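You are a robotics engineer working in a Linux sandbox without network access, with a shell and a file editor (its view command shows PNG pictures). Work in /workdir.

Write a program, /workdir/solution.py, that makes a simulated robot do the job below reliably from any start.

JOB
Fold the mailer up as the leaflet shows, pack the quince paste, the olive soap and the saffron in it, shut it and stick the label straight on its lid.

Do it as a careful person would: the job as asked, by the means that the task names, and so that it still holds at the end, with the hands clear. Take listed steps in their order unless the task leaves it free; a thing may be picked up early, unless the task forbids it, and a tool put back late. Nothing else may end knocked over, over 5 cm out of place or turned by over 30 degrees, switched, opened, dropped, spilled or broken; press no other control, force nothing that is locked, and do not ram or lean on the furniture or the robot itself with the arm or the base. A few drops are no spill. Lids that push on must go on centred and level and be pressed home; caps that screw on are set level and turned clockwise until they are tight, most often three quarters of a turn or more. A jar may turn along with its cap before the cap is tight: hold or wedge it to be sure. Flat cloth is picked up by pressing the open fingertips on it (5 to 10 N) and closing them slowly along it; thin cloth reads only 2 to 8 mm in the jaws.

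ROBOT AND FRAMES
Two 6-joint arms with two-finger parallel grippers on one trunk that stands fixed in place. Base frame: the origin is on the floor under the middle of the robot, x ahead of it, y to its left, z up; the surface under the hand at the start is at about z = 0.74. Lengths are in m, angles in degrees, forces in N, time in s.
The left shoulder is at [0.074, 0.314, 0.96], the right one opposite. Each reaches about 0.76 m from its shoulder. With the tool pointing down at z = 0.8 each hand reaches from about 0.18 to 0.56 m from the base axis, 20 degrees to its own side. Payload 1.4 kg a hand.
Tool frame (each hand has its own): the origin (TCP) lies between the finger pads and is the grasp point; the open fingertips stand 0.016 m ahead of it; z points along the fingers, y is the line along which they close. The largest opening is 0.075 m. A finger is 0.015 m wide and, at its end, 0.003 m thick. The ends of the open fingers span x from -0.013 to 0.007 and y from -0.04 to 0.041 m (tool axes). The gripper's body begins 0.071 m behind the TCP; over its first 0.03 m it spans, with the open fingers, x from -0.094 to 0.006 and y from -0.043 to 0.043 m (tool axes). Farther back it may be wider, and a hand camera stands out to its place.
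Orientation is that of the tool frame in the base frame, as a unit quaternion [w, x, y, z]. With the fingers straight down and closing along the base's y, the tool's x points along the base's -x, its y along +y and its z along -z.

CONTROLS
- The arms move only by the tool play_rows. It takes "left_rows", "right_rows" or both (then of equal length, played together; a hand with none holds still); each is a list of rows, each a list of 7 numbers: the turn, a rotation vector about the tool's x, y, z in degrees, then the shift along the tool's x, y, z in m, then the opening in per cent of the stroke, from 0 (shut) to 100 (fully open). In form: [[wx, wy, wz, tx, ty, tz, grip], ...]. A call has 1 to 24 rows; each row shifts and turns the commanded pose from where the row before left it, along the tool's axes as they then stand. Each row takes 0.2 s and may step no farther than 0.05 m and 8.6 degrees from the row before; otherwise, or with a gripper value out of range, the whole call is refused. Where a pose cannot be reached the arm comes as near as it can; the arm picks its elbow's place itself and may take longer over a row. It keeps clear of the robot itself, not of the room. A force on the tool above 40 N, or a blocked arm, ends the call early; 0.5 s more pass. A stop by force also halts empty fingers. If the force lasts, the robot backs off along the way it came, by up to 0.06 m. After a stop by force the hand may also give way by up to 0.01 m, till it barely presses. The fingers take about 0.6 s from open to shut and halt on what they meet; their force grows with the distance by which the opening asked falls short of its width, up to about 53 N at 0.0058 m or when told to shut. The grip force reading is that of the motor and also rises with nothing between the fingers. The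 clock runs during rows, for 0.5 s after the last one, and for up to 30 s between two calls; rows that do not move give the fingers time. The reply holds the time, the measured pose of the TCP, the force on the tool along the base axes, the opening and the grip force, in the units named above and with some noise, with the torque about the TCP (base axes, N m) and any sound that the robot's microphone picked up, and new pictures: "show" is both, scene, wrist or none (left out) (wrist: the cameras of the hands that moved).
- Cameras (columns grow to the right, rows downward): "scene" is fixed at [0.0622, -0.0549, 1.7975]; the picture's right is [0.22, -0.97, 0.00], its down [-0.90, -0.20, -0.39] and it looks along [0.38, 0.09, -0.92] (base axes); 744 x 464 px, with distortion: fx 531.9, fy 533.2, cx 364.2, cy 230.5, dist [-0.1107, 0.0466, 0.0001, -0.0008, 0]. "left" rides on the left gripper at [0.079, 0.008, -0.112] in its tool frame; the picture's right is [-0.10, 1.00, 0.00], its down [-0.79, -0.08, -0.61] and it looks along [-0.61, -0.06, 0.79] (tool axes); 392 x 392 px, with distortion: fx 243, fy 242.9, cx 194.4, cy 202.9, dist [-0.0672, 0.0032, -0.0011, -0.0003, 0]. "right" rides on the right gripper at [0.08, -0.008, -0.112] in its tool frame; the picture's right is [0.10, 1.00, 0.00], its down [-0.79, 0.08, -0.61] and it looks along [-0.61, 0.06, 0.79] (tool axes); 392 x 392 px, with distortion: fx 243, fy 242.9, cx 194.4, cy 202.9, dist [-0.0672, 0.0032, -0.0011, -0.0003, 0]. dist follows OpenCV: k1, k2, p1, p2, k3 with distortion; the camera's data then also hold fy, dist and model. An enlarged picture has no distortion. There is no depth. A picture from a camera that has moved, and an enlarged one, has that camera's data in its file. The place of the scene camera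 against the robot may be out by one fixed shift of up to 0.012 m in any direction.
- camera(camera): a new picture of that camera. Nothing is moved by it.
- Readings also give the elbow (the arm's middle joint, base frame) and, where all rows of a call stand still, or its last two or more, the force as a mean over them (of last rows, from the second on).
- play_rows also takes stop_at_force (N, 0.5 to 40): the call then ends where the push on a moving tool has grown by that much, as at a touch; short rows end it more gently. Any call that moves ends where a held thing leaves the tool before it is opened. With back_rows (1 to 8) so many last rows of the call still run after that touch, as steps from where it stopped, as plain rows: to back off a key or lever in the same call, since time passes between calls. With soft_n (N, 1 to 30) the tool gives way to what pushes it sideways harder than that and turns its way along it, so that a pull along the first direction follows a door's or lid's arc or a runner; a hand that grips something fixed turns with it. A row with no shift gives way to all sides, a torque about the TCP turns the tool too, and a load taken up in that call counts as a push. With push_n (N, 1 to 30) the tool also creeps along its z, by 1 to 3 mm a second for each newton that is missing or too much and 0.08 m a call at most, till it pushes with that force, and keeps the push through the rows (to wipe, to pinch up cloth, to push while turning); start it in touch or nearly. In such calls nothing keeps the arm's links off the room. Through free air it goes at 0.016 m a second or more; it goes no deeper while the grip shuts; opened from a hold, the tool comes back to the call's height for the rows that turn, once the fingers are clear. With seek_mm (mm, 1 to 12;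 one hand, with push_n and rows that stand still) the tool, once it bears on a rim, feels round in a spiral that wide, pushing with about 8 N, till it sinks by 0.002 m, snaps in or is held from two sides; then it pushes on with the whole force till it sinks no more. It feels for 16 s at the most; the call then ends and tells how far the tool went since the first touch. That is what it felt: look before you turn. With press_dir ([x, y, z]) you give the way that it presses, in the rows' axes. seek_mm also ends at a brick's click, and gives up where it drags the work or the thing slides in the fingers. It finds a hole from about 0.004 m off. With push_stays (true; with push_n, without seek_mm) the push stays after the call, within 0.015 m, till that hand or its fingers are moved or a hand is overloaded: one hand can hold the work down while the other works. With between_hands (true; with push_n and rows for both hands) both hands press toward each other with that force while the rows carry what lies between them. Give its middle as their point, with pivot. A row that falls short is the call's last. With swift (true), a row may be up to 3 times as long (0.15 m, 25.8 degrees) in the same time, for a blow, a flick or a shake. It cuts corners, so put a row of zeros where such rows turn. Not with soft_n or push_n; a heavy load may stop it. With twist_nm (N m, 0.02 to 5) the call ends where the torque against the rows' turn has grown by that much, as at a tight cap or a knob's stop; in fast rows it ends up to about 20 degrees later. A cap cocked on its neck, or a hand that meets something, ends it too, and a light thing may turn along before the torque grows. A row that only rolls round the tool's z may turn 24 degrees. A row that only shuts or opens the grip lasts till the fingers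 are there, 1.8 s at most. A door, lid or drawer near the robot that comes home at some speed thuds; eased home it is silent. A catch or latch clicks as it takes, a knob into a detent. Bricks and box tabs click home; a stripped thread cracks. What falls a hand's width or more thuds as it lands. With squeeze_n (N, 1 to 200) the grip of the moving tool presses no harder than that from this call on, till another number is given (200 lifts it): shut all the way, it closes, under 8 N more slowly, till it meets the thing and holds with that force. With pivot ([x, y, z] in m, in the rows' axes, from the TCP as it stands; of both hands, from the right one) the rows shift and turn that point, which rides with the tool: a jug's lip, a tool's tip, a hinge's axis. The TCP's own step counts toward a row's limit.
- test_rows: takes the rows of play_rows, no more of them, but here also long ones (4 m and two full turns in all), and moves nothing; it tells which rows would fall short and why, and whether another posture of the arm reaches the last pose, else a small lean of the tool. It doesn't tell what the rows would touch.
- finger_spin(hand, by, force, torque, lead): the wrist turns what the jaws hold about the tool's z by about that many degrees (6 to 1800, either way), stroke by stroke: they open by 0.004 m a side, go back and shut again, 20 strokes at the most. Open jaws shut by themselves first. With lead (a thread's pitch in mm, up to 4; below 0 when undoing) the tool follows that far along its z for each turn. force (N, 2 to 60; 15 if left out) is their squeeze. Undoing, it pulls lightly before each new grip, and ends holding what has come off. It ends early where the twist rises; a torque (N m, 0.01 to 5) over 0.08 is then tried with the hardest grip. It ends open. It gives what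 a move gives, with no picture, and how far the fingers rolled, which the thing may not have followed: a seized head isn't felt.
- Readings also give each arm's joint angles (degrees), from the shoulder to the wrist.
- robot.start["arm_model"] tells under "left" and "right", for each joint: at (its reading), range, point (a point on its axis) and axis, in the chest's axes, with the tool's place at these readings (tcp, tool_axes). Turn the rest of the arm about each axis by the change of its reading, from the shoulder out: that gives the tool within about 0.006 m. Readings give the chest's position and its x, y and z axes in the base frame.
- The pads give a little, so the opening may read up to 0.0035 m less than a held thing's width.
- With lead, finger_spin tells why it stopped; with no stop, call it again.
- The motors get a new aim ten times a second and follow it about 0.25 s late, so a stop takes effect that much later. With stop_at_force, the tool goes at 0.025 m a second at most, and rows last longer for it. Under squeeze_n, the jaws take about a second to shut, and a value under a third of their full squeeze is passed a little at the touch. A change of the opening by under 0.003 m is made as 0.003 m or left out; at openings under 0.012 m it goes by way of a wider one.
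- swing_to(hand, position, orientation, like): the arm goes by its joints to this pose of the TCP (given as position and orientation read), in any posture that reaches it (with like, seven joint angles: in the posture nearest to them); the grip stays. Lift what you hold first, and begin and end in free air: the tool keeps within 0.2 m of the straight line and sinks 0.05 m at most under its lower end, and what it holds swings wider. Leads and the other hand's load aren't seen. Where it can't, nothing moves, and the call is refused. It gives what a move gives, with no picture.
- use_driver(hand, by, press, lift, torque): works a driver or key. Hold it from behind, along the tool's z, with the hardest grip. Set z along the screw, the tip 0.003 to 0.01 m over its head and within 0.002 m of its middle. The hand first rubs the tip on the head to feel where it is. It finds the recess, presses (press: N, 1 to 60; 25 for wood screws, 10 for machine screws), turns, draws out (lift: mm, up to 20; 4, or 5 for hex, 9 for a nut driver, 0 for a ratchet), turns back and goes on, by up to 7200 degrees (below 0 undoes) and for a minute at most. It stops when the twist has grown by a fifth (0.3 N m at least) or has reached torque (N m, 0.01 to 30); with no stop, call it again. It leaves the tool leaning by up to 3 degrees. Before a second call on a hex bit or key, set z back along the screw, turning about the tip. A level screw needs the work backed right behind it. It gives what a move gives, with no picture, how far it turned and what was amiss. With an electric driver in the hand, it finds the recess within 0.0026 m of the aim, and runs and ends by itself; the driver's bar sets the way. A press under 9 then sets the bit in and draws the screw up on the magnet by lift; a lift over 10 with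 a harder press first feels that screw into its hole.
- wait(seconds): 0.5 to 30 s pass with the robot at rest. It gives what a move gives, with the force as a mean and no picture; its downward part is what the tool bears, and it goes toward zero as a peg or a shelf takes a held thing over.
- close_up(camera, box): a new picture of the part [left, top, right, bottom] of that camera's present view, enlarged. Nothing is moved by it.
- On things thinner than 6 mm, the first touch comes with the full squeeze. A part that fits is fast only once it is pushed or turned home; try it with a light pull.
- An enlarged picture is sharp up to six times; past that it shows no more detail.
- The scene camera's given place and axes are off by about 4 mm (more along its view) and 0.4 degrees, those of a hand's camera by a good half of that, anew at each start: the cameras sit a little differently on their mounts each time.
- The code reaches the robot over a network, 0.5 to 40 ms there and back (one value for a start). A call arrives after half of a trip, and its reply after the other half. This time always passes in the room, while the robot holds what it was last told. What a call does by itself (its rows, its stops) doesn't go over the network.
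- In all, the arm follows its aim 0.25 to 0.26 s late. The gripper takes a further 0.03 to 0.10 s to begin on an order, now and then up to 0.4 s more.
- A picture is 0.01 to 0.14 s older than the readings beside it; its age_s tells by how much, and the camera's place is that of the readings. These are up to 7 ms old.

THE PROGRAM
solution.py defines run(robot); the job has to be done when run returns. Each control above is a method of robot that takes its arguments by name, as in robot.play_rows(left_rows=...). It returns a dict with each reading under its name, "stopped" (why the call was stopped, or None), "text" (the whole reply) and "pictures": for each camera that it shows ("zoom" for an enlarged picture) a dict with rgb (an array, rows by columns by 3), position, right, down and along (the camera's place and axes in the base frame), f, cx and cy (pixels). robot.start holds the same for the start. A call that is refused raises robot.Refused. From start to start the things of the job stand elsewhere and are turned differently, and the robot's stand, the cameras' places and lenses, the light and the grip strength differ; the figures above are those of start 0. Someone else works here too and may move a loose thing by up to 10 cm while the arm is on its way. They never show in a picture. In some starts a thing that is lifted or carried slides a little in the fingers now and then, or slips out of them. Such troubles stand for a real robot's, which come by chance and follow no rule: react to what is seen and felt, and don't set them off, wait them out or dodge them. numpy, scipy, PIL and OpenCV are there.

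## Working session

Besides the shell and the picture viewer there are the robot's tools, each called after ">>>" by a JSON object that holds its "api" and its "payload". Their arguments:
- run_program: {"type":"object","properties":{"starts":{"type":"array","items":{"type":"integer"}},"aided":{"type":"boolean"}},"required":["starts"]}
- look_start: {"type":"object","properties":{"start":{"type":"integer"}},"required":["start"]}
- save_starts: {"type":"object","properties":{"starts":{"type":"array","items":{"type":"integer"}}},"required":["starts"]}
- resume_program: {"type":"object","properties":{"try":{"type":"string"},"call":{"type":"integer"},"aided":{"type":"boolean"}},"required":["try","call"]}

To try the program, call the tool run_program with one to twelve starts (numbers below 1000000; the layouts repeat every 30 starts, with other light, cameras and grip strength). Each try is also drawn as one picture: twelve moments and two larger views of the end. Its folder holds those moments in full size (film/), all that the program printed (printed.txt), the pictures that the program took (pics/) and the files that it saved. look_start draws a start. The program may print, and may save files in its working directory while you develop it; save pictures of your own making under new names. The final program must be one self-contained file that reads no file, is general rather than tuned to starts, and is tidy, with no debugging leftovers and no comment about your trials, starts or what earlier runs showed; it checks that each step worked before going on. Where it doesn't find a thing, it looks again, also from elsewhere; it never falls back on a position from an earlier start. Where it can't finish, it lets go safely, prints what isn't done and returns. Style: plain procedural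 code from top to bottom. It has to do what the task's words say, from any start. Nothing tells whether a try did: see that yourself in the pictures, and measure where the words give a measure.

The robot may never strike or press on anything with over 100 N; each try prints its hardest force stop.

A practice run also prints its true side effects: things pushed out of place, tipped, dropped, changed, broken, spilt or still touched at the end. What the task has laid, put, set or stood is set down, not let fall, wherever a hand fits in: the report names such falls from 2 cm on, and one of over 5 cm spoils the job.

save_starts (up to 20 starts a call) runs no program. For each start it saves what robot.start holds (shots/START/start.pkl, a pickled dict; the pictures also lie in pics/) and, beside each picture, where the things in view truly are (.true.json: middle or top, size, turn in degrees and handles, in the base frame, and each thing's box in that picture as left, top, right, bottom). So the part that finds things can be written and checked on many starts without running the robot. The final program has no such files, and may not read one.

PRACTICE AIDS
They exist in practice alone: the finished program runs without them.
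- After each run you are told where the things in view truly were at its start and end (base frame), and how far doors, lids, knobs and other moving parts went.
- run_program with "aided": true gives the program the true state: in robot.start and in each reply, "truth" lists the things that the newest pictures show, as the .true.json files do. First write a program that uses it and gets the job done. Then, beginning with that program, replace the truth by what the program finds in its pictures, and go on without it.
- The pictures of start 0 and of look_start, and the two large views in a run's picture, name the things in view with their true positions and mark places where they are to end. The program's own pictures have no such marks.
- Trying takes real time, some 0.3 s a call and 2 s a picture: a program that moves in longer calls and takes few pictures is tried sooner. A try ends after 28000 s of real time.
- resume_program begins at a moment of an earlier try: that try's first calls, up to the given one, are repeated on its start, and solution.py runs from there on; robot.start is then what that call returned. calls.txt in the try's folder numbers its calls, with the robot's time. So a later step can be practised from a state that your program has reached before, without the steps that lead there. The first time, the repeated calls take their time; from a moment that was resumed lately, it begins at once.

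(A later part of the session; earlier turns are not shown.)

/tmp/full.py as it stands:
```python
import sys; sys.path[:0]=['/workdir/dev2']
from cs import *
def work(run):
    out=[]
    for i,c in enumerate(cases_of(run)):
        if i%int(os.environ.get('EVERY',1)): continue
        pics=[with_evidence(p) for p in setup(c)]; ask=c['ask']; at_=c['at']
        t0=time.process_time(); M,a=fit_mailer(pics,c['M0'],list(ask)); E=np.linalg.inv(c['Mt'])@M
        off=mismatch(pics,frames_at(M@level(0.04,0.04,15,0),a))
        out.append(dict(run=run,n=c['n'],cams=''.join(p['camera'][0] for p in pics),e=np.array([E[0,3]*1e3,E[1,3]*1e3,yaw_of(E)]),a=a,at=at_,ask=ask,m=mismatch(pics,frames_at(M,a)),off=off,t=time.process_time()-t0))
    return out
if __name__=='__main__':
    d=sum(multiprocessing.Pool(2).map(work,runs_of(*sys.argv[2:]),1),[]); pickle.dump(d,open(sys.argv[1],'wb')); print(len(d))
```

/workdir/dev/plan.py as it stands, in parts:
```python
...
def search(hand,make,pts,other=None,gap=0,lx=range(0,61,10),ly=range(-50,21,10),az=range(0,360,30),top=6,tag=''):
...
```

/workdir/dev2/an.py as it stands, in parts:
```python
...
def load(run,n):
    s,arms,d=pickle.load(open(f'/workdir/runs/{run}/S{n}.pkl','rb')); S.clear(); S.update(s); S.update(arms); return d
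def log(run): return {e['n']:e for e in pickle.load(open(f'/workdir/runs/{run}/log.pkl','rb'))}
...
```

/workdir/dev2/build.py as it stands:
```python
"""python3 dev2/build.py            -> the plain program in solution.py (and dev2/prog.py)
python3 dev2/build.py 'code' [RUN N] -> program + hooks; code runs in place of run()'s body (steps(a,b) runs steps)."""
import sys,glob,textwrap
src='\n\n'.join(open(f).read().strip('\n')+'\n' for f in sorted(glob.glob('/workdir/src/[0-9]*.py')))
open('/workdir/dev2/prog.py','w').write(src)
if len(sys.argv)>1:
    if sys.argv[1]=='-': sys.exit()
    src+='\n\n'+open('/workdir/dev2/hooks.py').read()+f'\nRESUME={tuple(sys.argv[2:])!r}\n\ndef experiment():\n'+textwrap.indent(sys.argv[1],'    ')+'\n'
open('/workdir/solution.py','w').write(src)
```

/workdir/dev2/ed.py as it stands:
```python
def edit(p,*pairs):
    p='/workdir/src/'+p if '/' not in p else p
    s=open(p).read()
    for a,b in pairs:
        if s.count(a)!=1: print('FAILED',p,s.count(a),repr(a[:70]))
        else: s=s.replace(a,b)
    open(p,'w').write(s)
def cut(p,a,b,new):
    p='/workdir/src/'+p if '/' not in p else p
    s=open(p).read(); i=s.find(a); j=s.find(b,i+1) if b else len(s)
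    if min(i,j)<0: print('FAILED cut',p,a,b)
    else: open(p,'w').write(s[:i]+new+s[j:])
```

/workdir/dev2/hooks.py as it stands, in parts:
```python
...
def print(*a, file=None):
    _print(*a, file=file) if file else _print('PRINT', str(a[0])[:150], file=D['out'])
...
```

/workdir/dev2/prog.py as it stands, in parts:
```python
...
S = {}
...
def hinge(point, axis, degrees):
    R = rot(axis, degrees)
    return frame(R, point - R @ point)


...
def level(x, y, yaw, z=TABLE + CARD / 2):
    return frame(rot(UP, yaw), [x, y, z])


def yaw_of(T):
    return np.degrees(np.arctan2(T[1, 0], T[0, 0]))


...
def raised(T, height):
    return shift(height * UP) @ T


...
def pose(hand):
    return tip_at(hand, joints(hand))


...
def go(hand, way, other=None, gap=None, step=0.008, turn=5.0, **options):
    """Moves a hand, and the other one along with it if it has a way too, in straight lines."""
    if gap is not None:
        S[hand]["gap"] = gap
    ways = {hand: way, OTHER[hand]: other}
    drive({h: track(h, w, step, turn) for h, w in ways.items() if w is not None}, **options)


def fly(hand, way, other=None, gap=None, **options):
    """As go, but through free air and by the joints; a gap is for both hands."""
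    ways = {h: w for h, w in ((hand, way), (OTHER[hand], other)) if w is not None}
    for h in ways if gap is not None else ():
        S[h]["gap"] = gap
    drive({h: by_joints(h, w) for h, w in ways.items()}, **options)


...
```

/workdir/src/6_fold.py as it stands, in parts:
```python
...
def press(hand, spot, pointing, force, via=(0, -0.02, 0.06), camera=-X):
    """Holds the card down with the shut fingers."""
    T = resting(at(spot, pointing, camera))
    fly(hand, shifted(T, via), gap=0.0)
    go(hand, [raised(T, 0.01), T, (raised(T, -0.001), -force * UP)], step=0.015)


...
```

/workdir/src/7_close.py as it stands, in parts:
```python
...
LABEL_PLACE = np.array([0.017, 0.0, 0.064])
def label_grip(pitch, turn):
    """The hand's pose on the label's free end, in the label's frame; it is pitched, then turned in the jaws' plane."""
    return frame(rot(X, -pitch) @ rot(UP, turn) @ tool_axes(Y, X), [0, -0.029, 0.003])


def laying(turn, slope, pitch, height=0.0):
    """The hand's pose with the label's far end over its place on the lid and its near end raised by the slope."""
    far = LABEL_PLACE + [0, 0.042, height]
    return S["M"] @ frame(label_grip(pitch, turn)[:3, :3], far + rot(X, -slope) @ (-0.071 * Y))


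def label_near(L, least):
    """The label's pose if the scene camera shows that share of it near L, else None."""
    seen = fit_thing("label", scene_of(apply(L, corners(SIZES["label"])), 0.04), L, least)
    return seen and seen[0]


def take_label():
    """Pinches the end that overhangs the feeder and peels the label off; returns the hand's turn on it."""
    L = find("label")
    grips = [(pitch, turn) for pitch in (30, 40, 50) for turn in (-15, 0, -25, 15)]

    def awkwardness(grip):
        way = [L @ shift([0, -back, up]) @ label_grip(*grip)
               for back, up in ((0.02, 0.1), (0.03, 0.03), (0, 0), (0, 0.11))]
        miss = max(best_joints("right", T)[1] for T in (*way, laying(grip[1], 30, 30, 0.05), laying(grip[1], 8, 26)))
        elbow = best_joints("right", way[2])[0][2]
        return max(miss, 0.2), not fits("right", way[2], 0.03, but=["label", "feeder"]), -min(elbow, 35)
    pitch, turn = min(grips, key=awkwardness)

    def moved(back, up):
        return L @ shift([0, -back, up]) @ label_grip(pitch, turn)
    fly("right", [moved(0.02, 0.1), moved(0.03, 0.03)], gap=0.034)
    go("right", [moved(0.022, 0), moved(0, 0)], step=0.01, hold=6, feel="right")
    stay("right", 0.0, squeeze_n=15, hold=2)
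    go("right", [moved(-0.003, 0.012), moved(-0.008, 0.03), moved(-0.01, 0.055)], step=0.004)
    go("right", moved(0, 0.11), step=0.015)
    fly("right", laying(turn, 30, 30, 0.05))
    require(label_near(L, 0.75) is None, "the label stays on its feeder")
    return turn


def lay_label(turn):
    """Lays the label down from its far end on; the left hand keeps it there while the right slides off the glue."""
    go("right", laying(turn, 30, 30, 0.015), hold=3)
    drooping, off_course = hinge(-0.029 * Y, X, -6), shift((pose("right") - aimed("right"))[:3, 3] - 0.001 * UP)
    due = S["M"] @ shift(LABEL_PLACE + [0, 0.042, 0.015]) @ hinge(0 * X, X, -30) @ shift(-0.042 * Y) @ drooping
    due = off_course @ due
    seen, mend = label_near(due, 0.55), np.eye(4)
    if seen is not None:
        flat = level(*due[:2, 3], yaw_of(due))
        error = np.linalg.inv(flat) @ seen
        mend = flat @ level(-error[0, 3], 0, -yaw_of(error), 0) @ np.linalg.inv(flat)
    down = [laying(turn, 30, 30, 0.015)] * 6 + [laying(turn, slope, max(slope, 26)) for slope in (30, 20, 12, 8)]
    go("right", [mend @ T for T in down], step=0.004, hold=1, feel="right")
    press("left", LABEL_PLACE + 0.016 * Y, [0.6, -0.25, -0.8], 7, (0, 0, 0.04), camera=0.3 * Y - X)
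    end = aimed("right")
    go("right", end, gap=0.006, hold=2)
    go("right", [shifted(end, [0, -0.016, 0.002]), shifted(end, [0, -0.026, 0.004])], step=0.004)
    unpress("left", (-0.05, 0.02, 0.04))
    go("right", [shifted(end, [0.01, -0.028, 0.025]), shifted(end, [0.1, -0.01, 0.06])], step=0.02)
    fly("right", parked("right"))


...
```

```bash
cd /workdir; sed -n '/^def track/,/^def parked/p' src/2_motion.py; cat /tmp/full.out
```

```text
def track(hand, way, step, turn):
    """Rows of (joints, force, gap) along straight lines through a pose, or a list of poses.

    A pose may come in a tuple with the force to push with there (in the mailer's frame) and the jaws' gap.
    """
    q, T, force, gap, rows = S[hand]["aim"], aimed(hand), S[hand]["push"], S[hand]["gap"], []
    for stop in way if isinstance(way, list) else [way]:
        goal, push, *wanted = stop if isinstance(stop, tuple) else (stop, NO_FORCE)
        push, wanted = S["M"][:3, :3] @ push, wanted[0] if wanted else gap
        distance, angle = apart(T, goal)
        n = int(np.ceil(max(distance / step, angle / turn, np.linalg.norm(push - force) / 7, 1e-6)))
        for t, P in zip(np.arange(1, n + 1) / n, between(T, goal, n)):
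            q, miss = solve_joints(hand, P, q)
            require(miss < 1, f"the {hand} hand can't reach")
            f = force + t * (push - force)
            give = apart(chain(hand, q - torques(hand, q, f) / STIFFNESS)[0], chain(hand, q)[0])[0]
            rows.append((q, f * min(1, MOST_GIVE / (give + 1e-9)), gap + t * (wanted - gap)))
        T, force, gap = goal, push, wanted
    return rows


def by_joints(hand, way):
    """Rows of (joints, force, gap) that turn all joints evenly from pose to pose."""
    start, rows = S[hand]["aim"], []
    for T in way if isinstance(way, list) else [way]:
        goal, miss = best_joints(hand, T)
        require(miss < 1, f"the {hand} hand can't reach")
        poses = [tip_at(hand, q) for q in np.linspace(start, goal, 9)]
        n = 8 * np.max([np.divide(apart(a, b), (0.04, 7.5)) for a, b in zip(poses, poses[1:])])
        n = int(max(n, np.abs(goal - start).max() / 8)) + 1
        rows += [(q, NO_FORCE, S[hand]["gap"]) for q in np.linspace(start, goal, n + 1)[1:]]
        start = goal
    return rows


def next_row(hand, q, force, gap):
    """The row that brings the soft arm to q while it pushes with that force."""
    arm = S[hand]
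    sent = q - arm["errors"][:6] - FLEX * torques(hand, q, force, 1.0) - torques(hand, q, force) / STIFFNESS
    arm["way"] = np.clip(arm["way"] + (sent - arm["sent"]) / 0.15, -1, 1)
    target = np.clip(sent - SAG + LAG * arm["way"], arm["range"][0] + 1.2, arm["range"][1] - 1.2)
    move = np.linalg.inv(arm["command"]) @ chain(hand, target)[0]
    turn, offset = rotvec(move[:3, :3]), move[:3, 3]
    turn, offset = unit(turn) * min(np.linalg.norm(turn), 8.5), unit(offset) * min(np.linalg.norm(offset), 0.049)
    arm.update(command=arm["command"] @ frame(rot(turn, np.linalg.norm(turn)), offset), aim=q, push=force, sent=sent,
               gap=gap)
    return [float(v) for v in (*turn, *offset, np.clip(100 * gap / STROKE, 0, 100))]


def missing_force(hand):
    """The further push that would bring the fingers to where they are aimed."""
    levers = np.array([torques(hand, S[hand]["aim"], direction) for direction in np.eye(3)])
    return np.linalg.solve(levers * np.radians(1 / STIFFNESS) @ levers.T, (aimed(hand) - pose(hand))[:3, 3])


def drive(paths, hold=0, feel=None, **options):
    """Plays the hands' rows together, and the last of them `hold` more times.

    The forces are eased where the robot would take them for a block or for a move against its own body.
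    The hand named by `feel` goes a few rows at a time and trims its force so as to stay on its way.
    """
    total, done, ease = max(map(len, paths.values())) + hold, 0, 1.0
    trim = dict.fromkeys(paths, NO_FORCE)
    while done < total:
        span, before = range(done, min(done + (3 if feel else 24), total)), {hand: dict(S[hand]) for hand in paths}
        rows = {hand + "_rows": [next_row(hand, q, ease * (force + trim[hand]), gap)
                                 for q, force, gap in (path[min(k, len(path) - 1)] for k in span)]
                for hand, path in paths.items()}
        verdict = call("test_rows", **rows)["text"]
        if "fall short" in verdict:
            for hand in paths:
                S[hand].update(before[hand])
            ease -= 0.15
            require(ease > 0.3, verdict)
            continue
        reply = call("play_rows", **rows, **options)
        stopped, done = reply["stopped"] or "", span.stop
        on_course = all(apart(pose(hand), aimed(hand))[0] < 0.02 for hand in paths)
        if "held thing" in stopped and S["load"] not in paths or "blocked" in stopped and on_course and ease > 0.6:
            done = span.start + int(re.search(r"row (\d+)", stopped).group(1)) - 1
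            total, ease = total + 2, ease - 0.15 * ("blocked" in stopped)
            for hand in HANDS:
                S[hand]["command"] = read_pose(hand)
                if hand not in paths and S[hand]["push"].any():
                    stay(hand, S[hand]["gap"], hold=2)
        elif stopped:
            for hand in HANDS:
                start_afresh(hand)
            raise (Slip if "held thing" in stopped else Trouble)(stopped)
        elif short := re.search(r"out of reach.*?row (\d+)", reply["text"]):
            done, total, ease = span.start + int(short.group(1)), total + 2, ease - 0.15
            for hand in paths:
                settle(hand)
            require(ease > 0.5, "a move fell short")
        elif feel:
            wanted = trim[feel] + 0.7 * missing_force(feel)
            trim[feel] = unit(wanted) * min(np.linalg.norm(wanted), MOST_TRIM)


def allowed(hand, way, gap):
    """Whether the robot finds that the hand can go through these poses without meeting its body."""
    qs = [q - S[hand]["errors"][:6] for q, _, _ in by_joints(hand, way)]
    poses = [S[hand]["command"], *(chain(hand, q)[0] for q in qs[::-(len(qs) // 24 + 1)][::-1])]
    moves = [np.linalg.inv(a) @ b for a, b in zip(poses, poses[1:])]
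    rows = [[float(v) for v in (*rotvec(move[:3, :3]), *move[:3, 3], 100 * gap / STROKE)] for move in moves]
    return "fall short" not in call("test_rows", **{hand + "_rows": rows})["text"]


def go(hand, way, other=None, gap=None, step=0.008, turn=5.0, **options):
    """Moves a hand, and the other one along with it if it has a way too, in straight lines."""
    if gap is not None:
        S[hand]["gap"] = gap
    ways = {hand: way, OTHER[hand]: other}
    drive({h: track(h, w, step, turn) for h, w in ways.items() if w is not None}, **options)


def fly(hand, way, other=None, gap=None, **options):
    """As go, but through free air and by the joints; a gap is for both hands."""
    ways = {h: w for h, w in ((hand, way), (OTHER[hand], other)) if w is not None}
    for h in ways if gap is not None else ():
        S[h]["gap"] = gap
    drive({h: by_joints(h, w) for h, w in ways.items()}, **options)


def stay(hand, gap, **options):
    """Sets the jaws while the arm keeps its place and its push."""
    drive({hand: [(S[hand]["aim"], S[hand]["push"], gap)]}, **options)


def pause(seconds):
    call("wait", seconds=seconds)


def at(point, pointing, camera):
    """A hand's pose given in the mailer's frame."""
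    return S["M"] @ frame(tool_axes(pointing, np.asarray(camera, float)), point)


def shifted(T, offset):
    return shift(S["M"][:3, :3] @ offset) @ T


def finger(T, x=0.0, y=0.0):
    """The hand's pose that puts the point (x, y) of the fingers' ends at T."""
    return T @ shift([-x, -y, 0])


def resting(T):
    """The hand's pose that puts the lowest corner of the shut fingers at T."""
    return finger(T, 0.006 if T[2, 0] < 0 else -0.008, -0.003 * np.sign(T[2, 1]))


def turned(T, point, axis, degrees):
    """T turned about a line given in the mailer's frame."""
    return hinge(apply(S["M"], point), S["M"][:3, :3] @ axis, degrees) @ T


def fingertip(hand):
    """Where the hand touches, in the mailer's frame."""
    return apply(np.linalg.inv(S["M"]) @ pose(hand), S[hand]["contact"])


def shoulder(hand):
    return S[hand]["points"][0] * [1, 1, 0]


def nearer_hand(T):
    return "left" if T[1, 3] > 0.05 else "right"


def parked(hand):
```

```bash
cd /workdir; for r in 105_start65 105_start95 115_start96 115_start233; do echo $r; grep "take_label\|lay_label" runs/$r/calls_log.txt | tail -n 22 | head -n 13 | cut -c1-100; done; python3 - <<'EOF'
import sys; sys.path[:0]=['/workdir/dev2','/workdir/dev']
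from an import *
for run in ('105_start65','105_start95','115_start96','115_start233'):
    L=log(run); ks=[k for k in L if 'take_label' in L[k]['fn'] or 'lay_label' in L[k]['fn']]
    i=[j for j,k in enumerate(ks) if 'lay_label' in L[k]['fn']][0]
    print(run)
    for k in ks[i-6:i+2]: print('  ',k,L[k]['fn'][-1],L[k]['line'],L[k]['aim']['right'],L[k]['q']['right']-L[k]['aim']['right'])
d=load('115_start96',1147); print(S['right']['range'], S['right']['errors'][:6])
EOF
grep -n "def best_joints" -A25 src/2_motion.py
```

```text
105_start65
1005 1008s take_label:2021 |r p[257,157,107] e[-4,1,1] F[4,-6,3] g34 |M(407,98,-87.9) t0 mine[0.1,-0
1007 1010s take_label:2022 |r p[278,177,75] e[0,-3,-1] F[-4,2,2] g34 |M(407,98,-87.9) t0 mine[0.1,-0
1009 1013s take_label:2023 |r p[279,176,64] e[1,-5,-13] F[0,-1,-1] g0/20 |M(407,98,-87.9) t0 mine[0.
1011 1017s take_label:2024 |r p[282,188,132] e[-1,-1,1] F[-2,3,-2] g0/21 |M(407,98,-87.9) t0 mine[0.
1013 1018s take_label:2025 |r p[279,180,191] e[1,-1,4] F[3,-4,-1] g0/20 |M(407,98,-87.9) t0 mine[0.1
1015 1021s take_label:2026 |r p[18,-22,148] e[1,-3,-1] F[0,0,-2] g0/20 |M(407,98,-87.9) t0 mine[0.1,
1047 1055s take_label:2021 |r p[258,154,104] e[-3,0,-2] F[3,-4,2] g34 |M(407,98,-87.9) t0 mine[1.0,-
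1049 1058s take_label:2022 |r p[280,176,77] e[0,-2,0] F[-4,3,1] g34 |M(407,98,-87.9) t0 mine[1.0,-1.
1051 1060s take_label:2023 |r p[282,173,83] e[2,-5,6] F[1,-5,2] g0/54 |M(407,98,-87.9) t0 mine[1.0,-
1053 1064s take_label:2024 |r p[287,184,133] e[1,-2,1] F[-3,4,-2] g0/53 |M(407,98,-87.9) t0 mine[1.0
1055 1066s take_label:2025 |r p[279,179,190] e[-1,1,4] F[-1,3,-2] g0/54 |M(407,98,-87.9) t0 mine[1.0
1057 1068s take_label:2026 |r p[14,-21,148] e[-3,-2,-1] F[3,1,-3] g0/54 |M(407,98,-87.9) t0 mine[1.0
1060 1070s lay_label:2033 |r p[22,-24,108] e[5,-5,-7] F[6,-2,1] g0/54 |M(407,98,-87.9) t0 mine[1.0,-
105_start95
1051 1063s take_label:2021 |r p[301,143,113] e[-2,4,7] F[5,-7,2] g34 |M(410,101,-85.7) t0 mine[-0.6,
1053 1065s take_label:2022 |r p[322,163,80] e[1,0,3] F[-1,1,1] g34 |M(410,101,-85.7) t0 mine[-0.6,-2
1055 1068s take_label:2023 |r p[324,164,82] e[3,0,5] F[-1,-1,2] g0/43 |M(410,101,-85.7) t0 mine[-0.6
1057 1072s take_label:2024 |r p[329,167,131] e[2,-4,0] F[-2,3,-1] g0/43 |M(410,101,-85.7) t0 mine[-0
1059 1073s take_label:2025 |r p[323,165,190] e[2,2,3] F[2,-1,-1] g0/42 |M(410,101,-85.7) t0 mine[-0.
1061 1076s take_label:2026 |r p[17,-18,163] e[0,1,13] F[7,-2,0] g0/43 |M(410,101,-85.7) t0 mine[-0.6
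1064 1078s lay_label:2033 |r p[22,-22,108] e[5,-3,-6] F[7,-2,0] g0/43 |M(410,101,-85.7) t0 mine[-0.6
1067 1079s lay_label:2041 |r p[10,-19,110] e[1,1,2] F[6,-1,1] g0/43 |M(410,101,-85.7) t0 mine[-0.6,-
1069 1082s lay_label:2042 |r p[9,-27,76] e[1,2,2] F[2,1,2] g0/43 |M(410,100,-86.7) t0 mine[-1.6,-2.1
1075 1090s lay_label:2045 |r p[9,-27,75] e[1,2,1] F[0,-1,2] g7 |M(409,100,-86.7) t0 mine[-1.5,-1.2,0
1077 1092s lay_label:2046 |r p[10,-55,77] e[1,-1,-1] F[-9,1,-3] g7 |M(409,100,-86.7) t0 mine[-1.5,-1
1081 1096s lay_label:2048 |r p[108,-38,135] e[0,0,1] F[-6,1,-2] g7 |M(409,100,-86.7) t0 mine[-1.5,-1
1083 1100s lay_label:2049 |r p[568,-227,230] e[0,0,2] F[2,3,1] g7 |M(409,100,-86.7) t0 mine[-1.5,-1.
115_start96
1122 1231s take_label:2056 |r p[374,104,151] e[5,-4,-1] F[0,0,2] g35 |M(418,98,-90.1) t0 mine[-0.1,-
1124 1232s take_label:2056 |r p[377,96,107] e[4,-5,0] F[-1,0,2] g35 |M(418,98,-90.1) t0 mine[-0.1,-2
1126 1234s take_label:2057 |r p[375,100,84] e[6,-5,0] F[2,-2,3] g35 |M(418,98,-90.1) t0 mine[-0.1,-2
1128 1235s take_label:2057 |r p[362,115,76] e[4,-3,-1] F[1,-1,2] g35 |M(418,98,-90.1) t0 mine[-0.1,-
1130 1236s take_label:2057 |r p[357,122,78] e[3,-2,1] F[1,-2,2] g35 |M(418,98,-90.1) t0 mine[-0.1,-2
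1132 1237s take_label:2057 |r p[357,121,75] e[3,-2,-2] F[0,0,2] g35 |M(418,98,-90.1) t0 mine[-0.1,-2
1134 1238s take_label:2057 |r p[357,122,75] e[3,-2,-2] F[0,-2,0] g35 |M(418,98,-90.1) t0 mine[-0.1,-
1138 1245s take_label:2059 |r p[351,128,134] e[4,-3,3] F[1,0,-3] g0/32 |M(418,98,-90.1) t0 mine[-0.1
1140 1246s take_label:2060 |r p[354,122,190] e[0,-2,3] F[-1,0,-2] g0/31 |M(418,98,-90.1) t0 mine[-0.
1142 1249s take_label:2061 |r p[21,-22,141] e[4,-3,-8] F[10,-1,0] g0/32 |M(418,98,-90.1) t0 mine[-0.
1149 1257s lay_label:2068 |r p[21,-23,104] e[4,-3,-11] F[-1,0,1] g0/31 |M(418,98,-90.1) t0 mine[-0.1
1156 1264s lay_label:2078 |r p[20,-21,108] e[3,-1,-7] F[-4,1,-1] g0/31 |M(418,98,-90.1) t0 mine[-0.1
1158 1266s lay_label:2078 |r p[18,-20,112] e[1,0,-2] F[-2,1,-2] g0/31 |M(418,98,-90.1) t0 mine[-0.1,
115_start233
1072 1110s take_label:2056 |r p[328,33,106] e[1,-2,0] F[1,0,2] g34 |M(409,103,-88.5) t0 mine[-1.1,-2
1074 1111s take_label:2057 |r p[326,41,84] e[0,0,0] F[0,-2,4] g34 |M(409,103,-88.5) t0 mine[-1.1,-2.
1076 1112s take_label:2057 |r p[326,57,76] e[1,0,0] F[0,-2,2] g34 |M(409,103,-88.5) t0 mine[-1.1,-2.
1078 1113s take_label:2057 |r p[324,65,77] e[0,0,0] F[0,-2,2] g34 |M(409,103,-88.5) t0 mine[-1.1,-2.
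1080 1114s take_label:2057 |r p[324,65,77] e[0,1,0] F[0,-2,2] g34 |M(409,103,-88.5) t0 mine[-1.1,-2.
1082 1115s take_label:2057 |r p[324,65,76] e[0,0,0] F[0,0,2] g34 |M(409,103,-88.5) t0 mine[-1.1,-2.5
1086 1122s take_label:2059 |r p[322,75,135] e[-1,0,4] F[-1,-1,-3] g0/42 |M(409,103,-88.5) t0 mine[-1
1088 1123s take_label:2060 |r p[323,64,191] e[-1,0,4] F[0,1,-3] g0/42 |M(409,103,-88.5) t0 mine[-1.1
1090 1126s take_label:2061 |r p[17,-21,150] e[0,-2,0] F[9,-1,1] g0/42 |M(409,103,-88.5) t0 mine[-1.1
1093 1128s lay_label:2068 |r p[16,-22,115] e[-1,-2,0] F[-1,0,1] g0/41 |M(409,103,-88.5) t0 mine[-1.1
1096 1129s lay_label:2078 |r p[13,-21,115] e[0,-2,1] F[4,0,0] g0/42 |M(409,103,-88.5) t0 mine[-1.1,-
1098 1130s lay_label:2078 |r p[12,-19,115] e[-2,1,0] F[5,-1,0] g0/42 |M(409,103,-88.5) t0 mine[-1.1,
1100 1132s lay_label:2078 |r p[16,-20,100] e[3,-1,-4] F[-2,0,0] g0/42 |M(409,103,-88.5) t0 mine[-1.1
105_start65
   1047 take_label 2021 [ 31.3  75.3  34.2  58.4 150.4 -22.3] [ 0.3 -0.   0.5 -1.   0.1  0.5]
   1049 take_label 2022 [ 28.5  82.9  25.9  54.3 149.7 -27.8] [ 0.1 -0.7  1.5 -0.4  0.1 -0. ]
   1051 take_label 2023 [ 28.5  82.9  25.9  54.3 149.7 -27.8] [ 0.3 -1.1  2.5 -0.3  2.4 -0. ]
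   1053 take_label 2024 [ 27.6  78.5  22.8  58.6 149.3 -31.1] [ 0.   0.1 -0.5  1.2  0.1  0.1]
   1055 take_label 2025 [ 28.6  72.4  22.8  63.8 149.5 -31.5] [ 0.   1.7 -4.2  2.1  0.1 -0.2]
   1057 take_label 2026 [ 65.9  52.6  68.8  42.5 149.8 -27. ] [ 0.4 -0.2  0.9 -1.6  0.3  0.4]
   1060 lay_label 2033 [ 65.9  55.8  71.2  36.9 149.8 -27. ] [0.3 0.2 1.3 0.2 0.3 1. ]
   1063 lay_label 2041 [ 65.8  56.7  71.2  36.6 149.9 -26.3] [0.3 0.3 0.4 0.1 0.2 0.4]
105_start95
   1051 take_label 2021 [ 31.5  73.7  37.1  56.5 150.3 -23.1] [-0.  -1.   0.3 -1.2  0.   0.1]
   1053 take_label 2022 [ 28.6  80.7  30.2  51.7 149.6 -28.5] [-0.1  0.6 -1.9  1.7  0.1  0.2]
   1055 take_label 2023 [ 28.6  80.7  30.2  51.7 149.6 -28.5] [-0.1  0.8 -1.8  1.2  1.6  0.2]
   1057 take_label 2024 [ 27.7  78.2  22.8  58.9 149.2 -31.2] [-0.   1.5 -3.1  3.5 -0.1  0. ]
   1059 take_label 2025 [ 28.7  72.1  22.8  64.  149.4 -31.6] [-0.3  0.8 -2.4  1.1 -0.3 -0.5]
   1061 take_label 2026 [ 67.3  61.3  52.   50.1 149.7 -27.5] [-0.2 -3.   2.9 -2.7  0.  -0.1]
   1064 lay_label 2033 [ 67.3  63.8  55.2  44.4 149.7 -27.5] [0.  0.3 1.  0.5 0.1 0.4]
   1067 lay_label 2041 [ 67.7  69.1  46.2  50.5 150.1 -24.8] [-0.1 -0.4  0.3 -0.  -0.1 -0. ]
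115_start96
   1136 stay 483 [   1.1   32.4  144.1  -55.8   71.5 -109.1] [-0.2 -0.8  0.2  0.4  0.4 -1.2]
   1138 take_label 2059 [   2.2   19.4  141.6  -40.6   72.5 -108.5] [-0.3 -1.4  0.6  1.2  0.4 -1.3]
   1140 take_label 2060 [   1.1    6.6  139.6  -25.6   71.5 -109.1] [ 0.4 -1.1  0.1  1.3  1.2 -0.9]
   1142 take_label 2061 [ 68.3  53.9  64.8  53.  150.8 -18. ] [ 0.1  1.5 -0.8  2.   0.2  1.3]
   1144 scene_of 608 [ 68.3  53.9  64.8  53.  150.8 -18. ] [ 0.2  1.5 -0.9  1.9  0.1  1.2]
   1147 scene_of 611 [ 68.3  53.9  64.8  53.  150.8 -18. ] [ 0.2  1.5 -0.9  1.9  0.2  1.2]
   1149 lay_label 2068 [ 68.3  56.8  67.6  47.3 150.8 -18. ] [ 0.2  1.5 -0.   0.9  0.2  1.1]
   1151 scene_of 608 [ 68.3  56.8  67.6  47.3 150.8 -18. ] [0.2 1.5 0.1 0.9 0.2 1.1]
115_start233
   1080 take_label 2057 [ 28.6  30.5 146.9 -52.3 123.  -77.5] [ 0.1  0.2 -0.3  0.1  0.6  0.2]
   1082 take_label 2057 [ 28.6  30.5 146.9 -52.3 123.  -77.5] [ 0.1  0.3 -0.3  0.2  0.6  0.1]
   1084 stay 483 [ 28.6  30.5 146.9 -52.3 123.  -77.5] [ 0.1 -0.  -0.1 -0.7  0.8 -0.5]
   1086 take_label 2059 [ 27.9  17.1 143.9 -36.1 122.5 -78. ] [ 0.1 -0.6 -0.1  0.4  0.2 -0.2]
   1088 take_label 2060 [ 28.6   3.7 141.9 -20.4 123.  -77.5] [ 0.2 -0.7 -0.1  0.4  0.3  0.1]
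   1090 take_label 2061 [ 69.7  54.6  63.8  54.1 150.8 -17. ] [ 0.1  0.  -0.4  1.  -0.4  0.4]
   1093 lay_label 2068 [ 69.7  57.5  66.6  48.5 150.8 -17. ] [ 0.2 -0.3  0.2  0.2 -0.4  0.7]
   1096 lay_label 2078 [ 69.8  59.1  63.4  51.2 150.9 -15.7] [ 0.1 -0.4  0.4  0.1 -0.4 -0.1]
[[-148.  -88.    2.  -88.    2. -118.]
 [ 173.  118.  175.   88.  178.  118.]] [ 0.1 -1.5  1.2  2.6  1.1 -0.7]
142:def best_joints(hand, T):
143-    """As solve_joints, in whichever posture reaches T; a miss under 1 is near enough."""
144-    tried = []
145-    for roll in (0, -80, 80):
146-        tried.append(solve_joints(hand, T, np.array([30.0 * SIGN[hand], 40, 85, 30, 90, roll])))
147-        if tried[-1][1] < 0.1:
148-            break
149-    return min(tried, key=lambda result: result[1])
150-
151-
152-def track(hand, way, step, turn):
153-    """Rows of (joints, force, gap) along straight lines through a pose, or a list of poses.
154-
155-    A pose may come in a tuple with the force to push with there (in the mailer's frame) and the jaws' gap.
156-    """
157-    q, T, force, gap, rows = S[hand]["aim"], aimed(hand), S[hand]["push"], S[hand]["gap"], []
158-    for stop in way if isinstance(way, list) else [way]:
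159-        goal, push, *wanted = stop if isinstance(stop, tuple) else (stop, NO_FORCE)
160-        push, wanted = S["M"][:3, :3] @ push, wanted[0] if wanted else gap
161-        distance, angle = apart(T, goal)
162-        n = int(np.ceil(max(distance / step, angle / turn, np.linalg.norm(push - force) / 7, 1e-6)))
163-        for t, P in zip(np.arange(1, n + 1) / n, between(T, goal, n)):
164-            q, miss = solve_joints(hand, P, q)
165-            require(miss < 1, f"the {hand} hand can't reach")
166-            f = force + t * (push - force)
167-            give = apart(chain(hand, q - torques(hand, q, f) / STIFFNESS)[0], chain(hand, q)[0])[0]
```

```bash
cd /workdir; cat > /tmp/e.py <<'EOF'
import sys; sys.path.insert(0,'/workdir/dev2')
from ed import *
edit('7_close.py',('''    fly("right", laying(turn, 30, 30, 0.05))
''','''    fly("right", laying(turn, 30, 30, 0.05), hold=3)
'''))
cut('7_close.py','def lay_label(turn):','''    press("left", LABEL_PLACE''','''def undoing_slip(turn):
    """The move that makes up for it if the label, which droops from the fingers, has clearly slid in them."""
    due = raised(pose("right") @ np.linalg.inv(label_grip(0, turn)) @ hinge(-0.029 * Y, X, -6), 0.002)
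    flat, seen = level(*due[:2, 3], yaw_of(due)), label_near(due, 0.55)
    slip = np.eye(4) if seen is None else np.linalg.inv(flat) @ seen
    aside, askew = slip[0, 3], yaw_of(slip)
    return flat @ level(-aside * (abs(aside) > 0.008), 0, -askew * (abs(askew) > 4), 0) @ np.linalg.inv(flat)


def lay_label(turn):
    """Lays the label down from its far end on; the left hand keeps it there while the right slides off the glue."""
    down = [laying(turn, 30, 30, 0.025)] * 4 + [laying(turn, slope, max(slope, 26)) for slope in (30, 20, 12, 8)]
    go("right", list(undoing_slip(turn) @ down), step=0.004, hold=1, feel="right")
''')
EOF
python3 /tmp/e.py; awk 'length>120' src/*.py; cat /tmp/full.out; sed -n '/^def undoing_slip/,/^def press_label/p' src/7_close.py
```

```text
def undoing_slip(turn):
    """The move that makes up for it if the label, which droops from the fingers, has clearly slid in them."""
    due = raised(pose("right") @ np.linalg.inv(label_grip(0, turn)) @ hinge(-0.029 * Y, X, -6), 0.002)
    flat, seen = level(*due[:2, 3], yaw_of(due)), label_near(due, 0.55)
    slip = np.eye(4) if seen is None else np.linalg.inv(flat) @ seen
    aside, askew = slip[0, 3], yaw_of(slip)
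    return flat @ level(-aside * (abs(aside) > 0.008), 0, -askew * (abs(askew) > 4), 0) @ np.linalg.inv(flat)


def lay_label(turn):
    """Lays the label down from its far end on; the left hand keeps it there while the right slides off the glue."""
    down = [laying(turn, 30, 30, 0.025)] * 4 + [laying(turn, slope, max(slope, 26)) for slope in (30, 20, 12, 8)]
    go("right", list(undoing_slip(turn) @ down), step=0.004, hold=1, feel="right")
    press("left", LABEL_PLACE + 0.016 * Y, [0.6, -0.25, -0.8], 7, (0, 0, 0.04), camera=0.3 * Y - X)
    end = aimed("right")
    go("right", end, gap=0.006, hold=2)
    go("right", [shifted(end, [0, -0.016, 0.002]), shifted(end, [0, -0.026, 0.004])], step=0.004)
    unpress("left", (-0.05, 0.02, 0.04))
    go("right", [shifted(end, [0.01, -0.028, 0.025]), shifted(end, [0.1, -0.01, 0.06])], step=0.02)
    fly("right", parked("right"))


def press_label():
```

```bash
cd /workdir
sleep 560; cat /tmp/full.out
```

```text
(no output)
```

```bash
cd /workdir; cat > /tmp/fe.py <<'EOF'
import pickle,sys,re,numpy as np,collections
np.set_printoptions(precision=2,suppress=True,linewidth=200)
def short(k): return ''.join(w[0] for w in k.split()).upper() if ' ' in k else k[:2]
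d=pickle.load(open(sys.argv[1],'rb')); old={}
for run in {e['run'] for e in d}:
    for l in open(f'/workdir/runs/{run}/log.txt'):
        if m:=re.search(r'see @(\d+) \w+ \S+->\[(\S+)\] m(\S+)(.*)',l): old[run,int(m[1])]=(np.array(eval(m[2])),float(m[3]),{k:int(a)-int(b) for k,a,b in re.findall(r'\*(\w+?)(-?\d+)/(-?\d+)',m[4])})
both=[(e,old[e['run'],e['n']]) for e in d if (e['run'],e['n']) in old]
for cams in ('lrs','ls','rs'):
    s=[(e['e'],o[0]) for e,o in both if e['cams']==cams]; a=np.array(s)
    print(cams,len(s),'new mean',a[:,0].mean(0),'sd',a[:,0].std(0),'| old mean',a[:,1].mean(0),'sd',a[:,1].std(0))
by=collections.defaultdict(list)
for e,o in both:
    for k in e['ask']:
        if k in e['at'] and short(k) in o[2]: by[short(k)+('o' if ('ear' in k or k=='front') and e['at'][k]<50 else '')].append((e['a'][k]-e['at'][k],o[2][short(k)]))
for k,v in sorted(by.items()):
    v=np.array(v); print(k,len(v),'new',np.percentile(v[:,0],[0,10,50,90,100]).round(),'old',np.percentile(v[:,1],[0,10,50,90,100]).round())
print('mismatch',np.percentile([e['m'] for e in d],[50,90,99,100]),'when off',np.percentile([e['off'] for e in d],[0,1,10,50]),'time',np.percentile([e['t'] for e in d],[50,100]))
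for e,o in both:
    if np.abs(e['e'][:2]).max()>6.5 or abs(e['e'][2])>2 or any(abs(e['a'][k]-e['at'].get(k,e['a'][k]))>14 for k in e['a']): print(e['run'],e['n'],e['cams'],e['e'],o[0],{short(k):(round(v),round(e['at'][k])) for k,v in e['a'].items() if abs(v-e['at'].get(k,v))>10})
EOF
while pgrep -f full.py >/dev/null; do sleep 5; done; cat /tmp/full.out; python3 /tmp/fe.py /tmp/full_new.pkl
```

```text
584
lrs 250 new mean [-0.39 -1.23  0.01] sd [1.27 1.6  0.47] | old mean [-0.28 -0.89 -0.11] sd [1.29 1.61 0.78]
ls 140 new mean [-1.15 -1.71 -0.11] sd [1.43 0.99 0.5 ] | old mean [-0.77 -1.2  -0.11] sd [1.14 0.93 0.48]
rs 183 new mean [ 1.21 -1.28  0.04] sd [1.19 1.02 0.46] | old mean [ 0.7  -0.92 -0.03] sd [1.08 1.02 0.46]
LBE 23 new [-3.  0.  2.  3.  4.] old [-1.  1.  2.  3.  9.]
LBEo 50 new [-5. -2.  1. 10. 16.] old [-4. -1.  2. 12. 32.]
LFE 23 new [-2. -0.  2.  3.  5.] old [-5. -3.  1.  4.  4.]
LFEo 23 new [-4. -3. -1.  1.  5.] old [-3. -2. -1.  2.  3.]
LW 30 new [-22.  -1.   3.   9.  14.] old [-38. -25.   1.   4.  32.]
RBE 23 new [-4. -3. -1.  4.  6.] old [-7. -6. -2.  2.  4.]
RBEo 50 new [-19.  -2.   2.   6. 155.] old [-22. -16.   2.   5. 158.]
RFE 23 new [-3. -1.  1.  3. 10.] old [-15.  -9.  -2.   1.   2.]
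RFEo 25 new [-5. -3. -1.  1.  3.] old [ -5.  -2.   0.  28. 121.]
RW 27 new [-62.  -4.   1.   3.   4.] old [-67.  -3.   0.   3.   5.]
ba 27 new [-6.  2.  5.  7.  8.] old [-43. -30.   3.   7.   7.]
fr 23 new [-4. -3. -1.  1.  4.] old [-3. -2. -1.  2.  3.]
fro 31 new [-7. -5. -3. -1. -0.] old [-11.  -4.  -3.   0.   0.]
li 55 new [-17. -11.  -2.   3.   5.] old [-26. -10.  -2.   3.  27.]
tu 59 new [-5. -4. -0. 11. 18.] old [-6. -3.  0.  7. 91.]
mismatch [0.   0.01 0.08 0.1 ] when off [0.01 0.02 0.12 0.25] time [3.15 5.85]
115_start230 435 lrs [-0.34 -1.84  0.39] [ 4.4 10.4 -4.7] {'li': (-26, -12), 'tu': (29, 13), 'RBE': (-57, -38)}
115_start230 457 lrs [-2.69 -0.48  0.18] [ 2.3  1.2 -3.4] {'tu': (28, 13), 'RBE': (117, -38)}
115_start230 487 lrs [ 4.67 -0.13 -1.82] [ 3.9  5.4 -5.3] {'li': (-31, -14), 'tu': (27, 13), 'LBE': (-26, -42)}
115_start230 509 lrs [-2.27 -1.61  0.1 ] [ 3.6  3.7 -5.9] {'li': (-24, -14), 'tu': (28, 13)}
115_start234 1259 rs [ 6.85 -3.53 -0.56] [-0.1 -1.1 -0.5] {}
115_start319 406 rs [ 1.62 -2.37  0.42] [ 1.4 -2.6  0.4] {'LBE': (-22, -39)}
115_start64 317 lrs [-2.94  0.7  -0.64] [-2.4 -1.1 -0.6] {'tu': (30, 14)}
115_start96 1233 lrs [-0.94 -6.54 -0.5 ] [ 0.2 -5.5 -0.3] {'RW': (75, 99)}
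115_start96 1291 lrs [-1.17 -7.49 -0.51] [-0.5 -7.  -0.7] {'LW': (77, 99), 'RW': (37, 99)}
113_start214 362 rs [ 2.43 -2.35  0.25] [ 1.4 -1.1 -0.1] {'LBE': (-25, -39)}
113_start217 319 lrs [-0.33  0.96  0.31] [-0.   1.   0.4] {'tu': (31, 13)}
113_start219 1025 lrs [-0.94 -1.52 -0.89] [-0.9 -3.1 -0.7] {'RW': (84, 99)}
```

```bash
cd /workdir; ls; python3 dev2/build.py -; python3 /tmp/unused.py; awk 'length>120' src/*.py; wc -l src/*.py
```

```text
__pycache__
cases
dev
dev2
pics
runs
shots
solution.py
src
src_086
src_102
src_105
src_109
src_115
start0
unused run
undefined set()
   205 src/1_geometry.py
   340 src/2_motion.py
   431 src/3_vision.py
   166 src/4_fit.py
   245 src/5_goods.py
   461 src/6_fold.py
   265 src/7_close.py
    70 src/8_run.py
  2183 total
```

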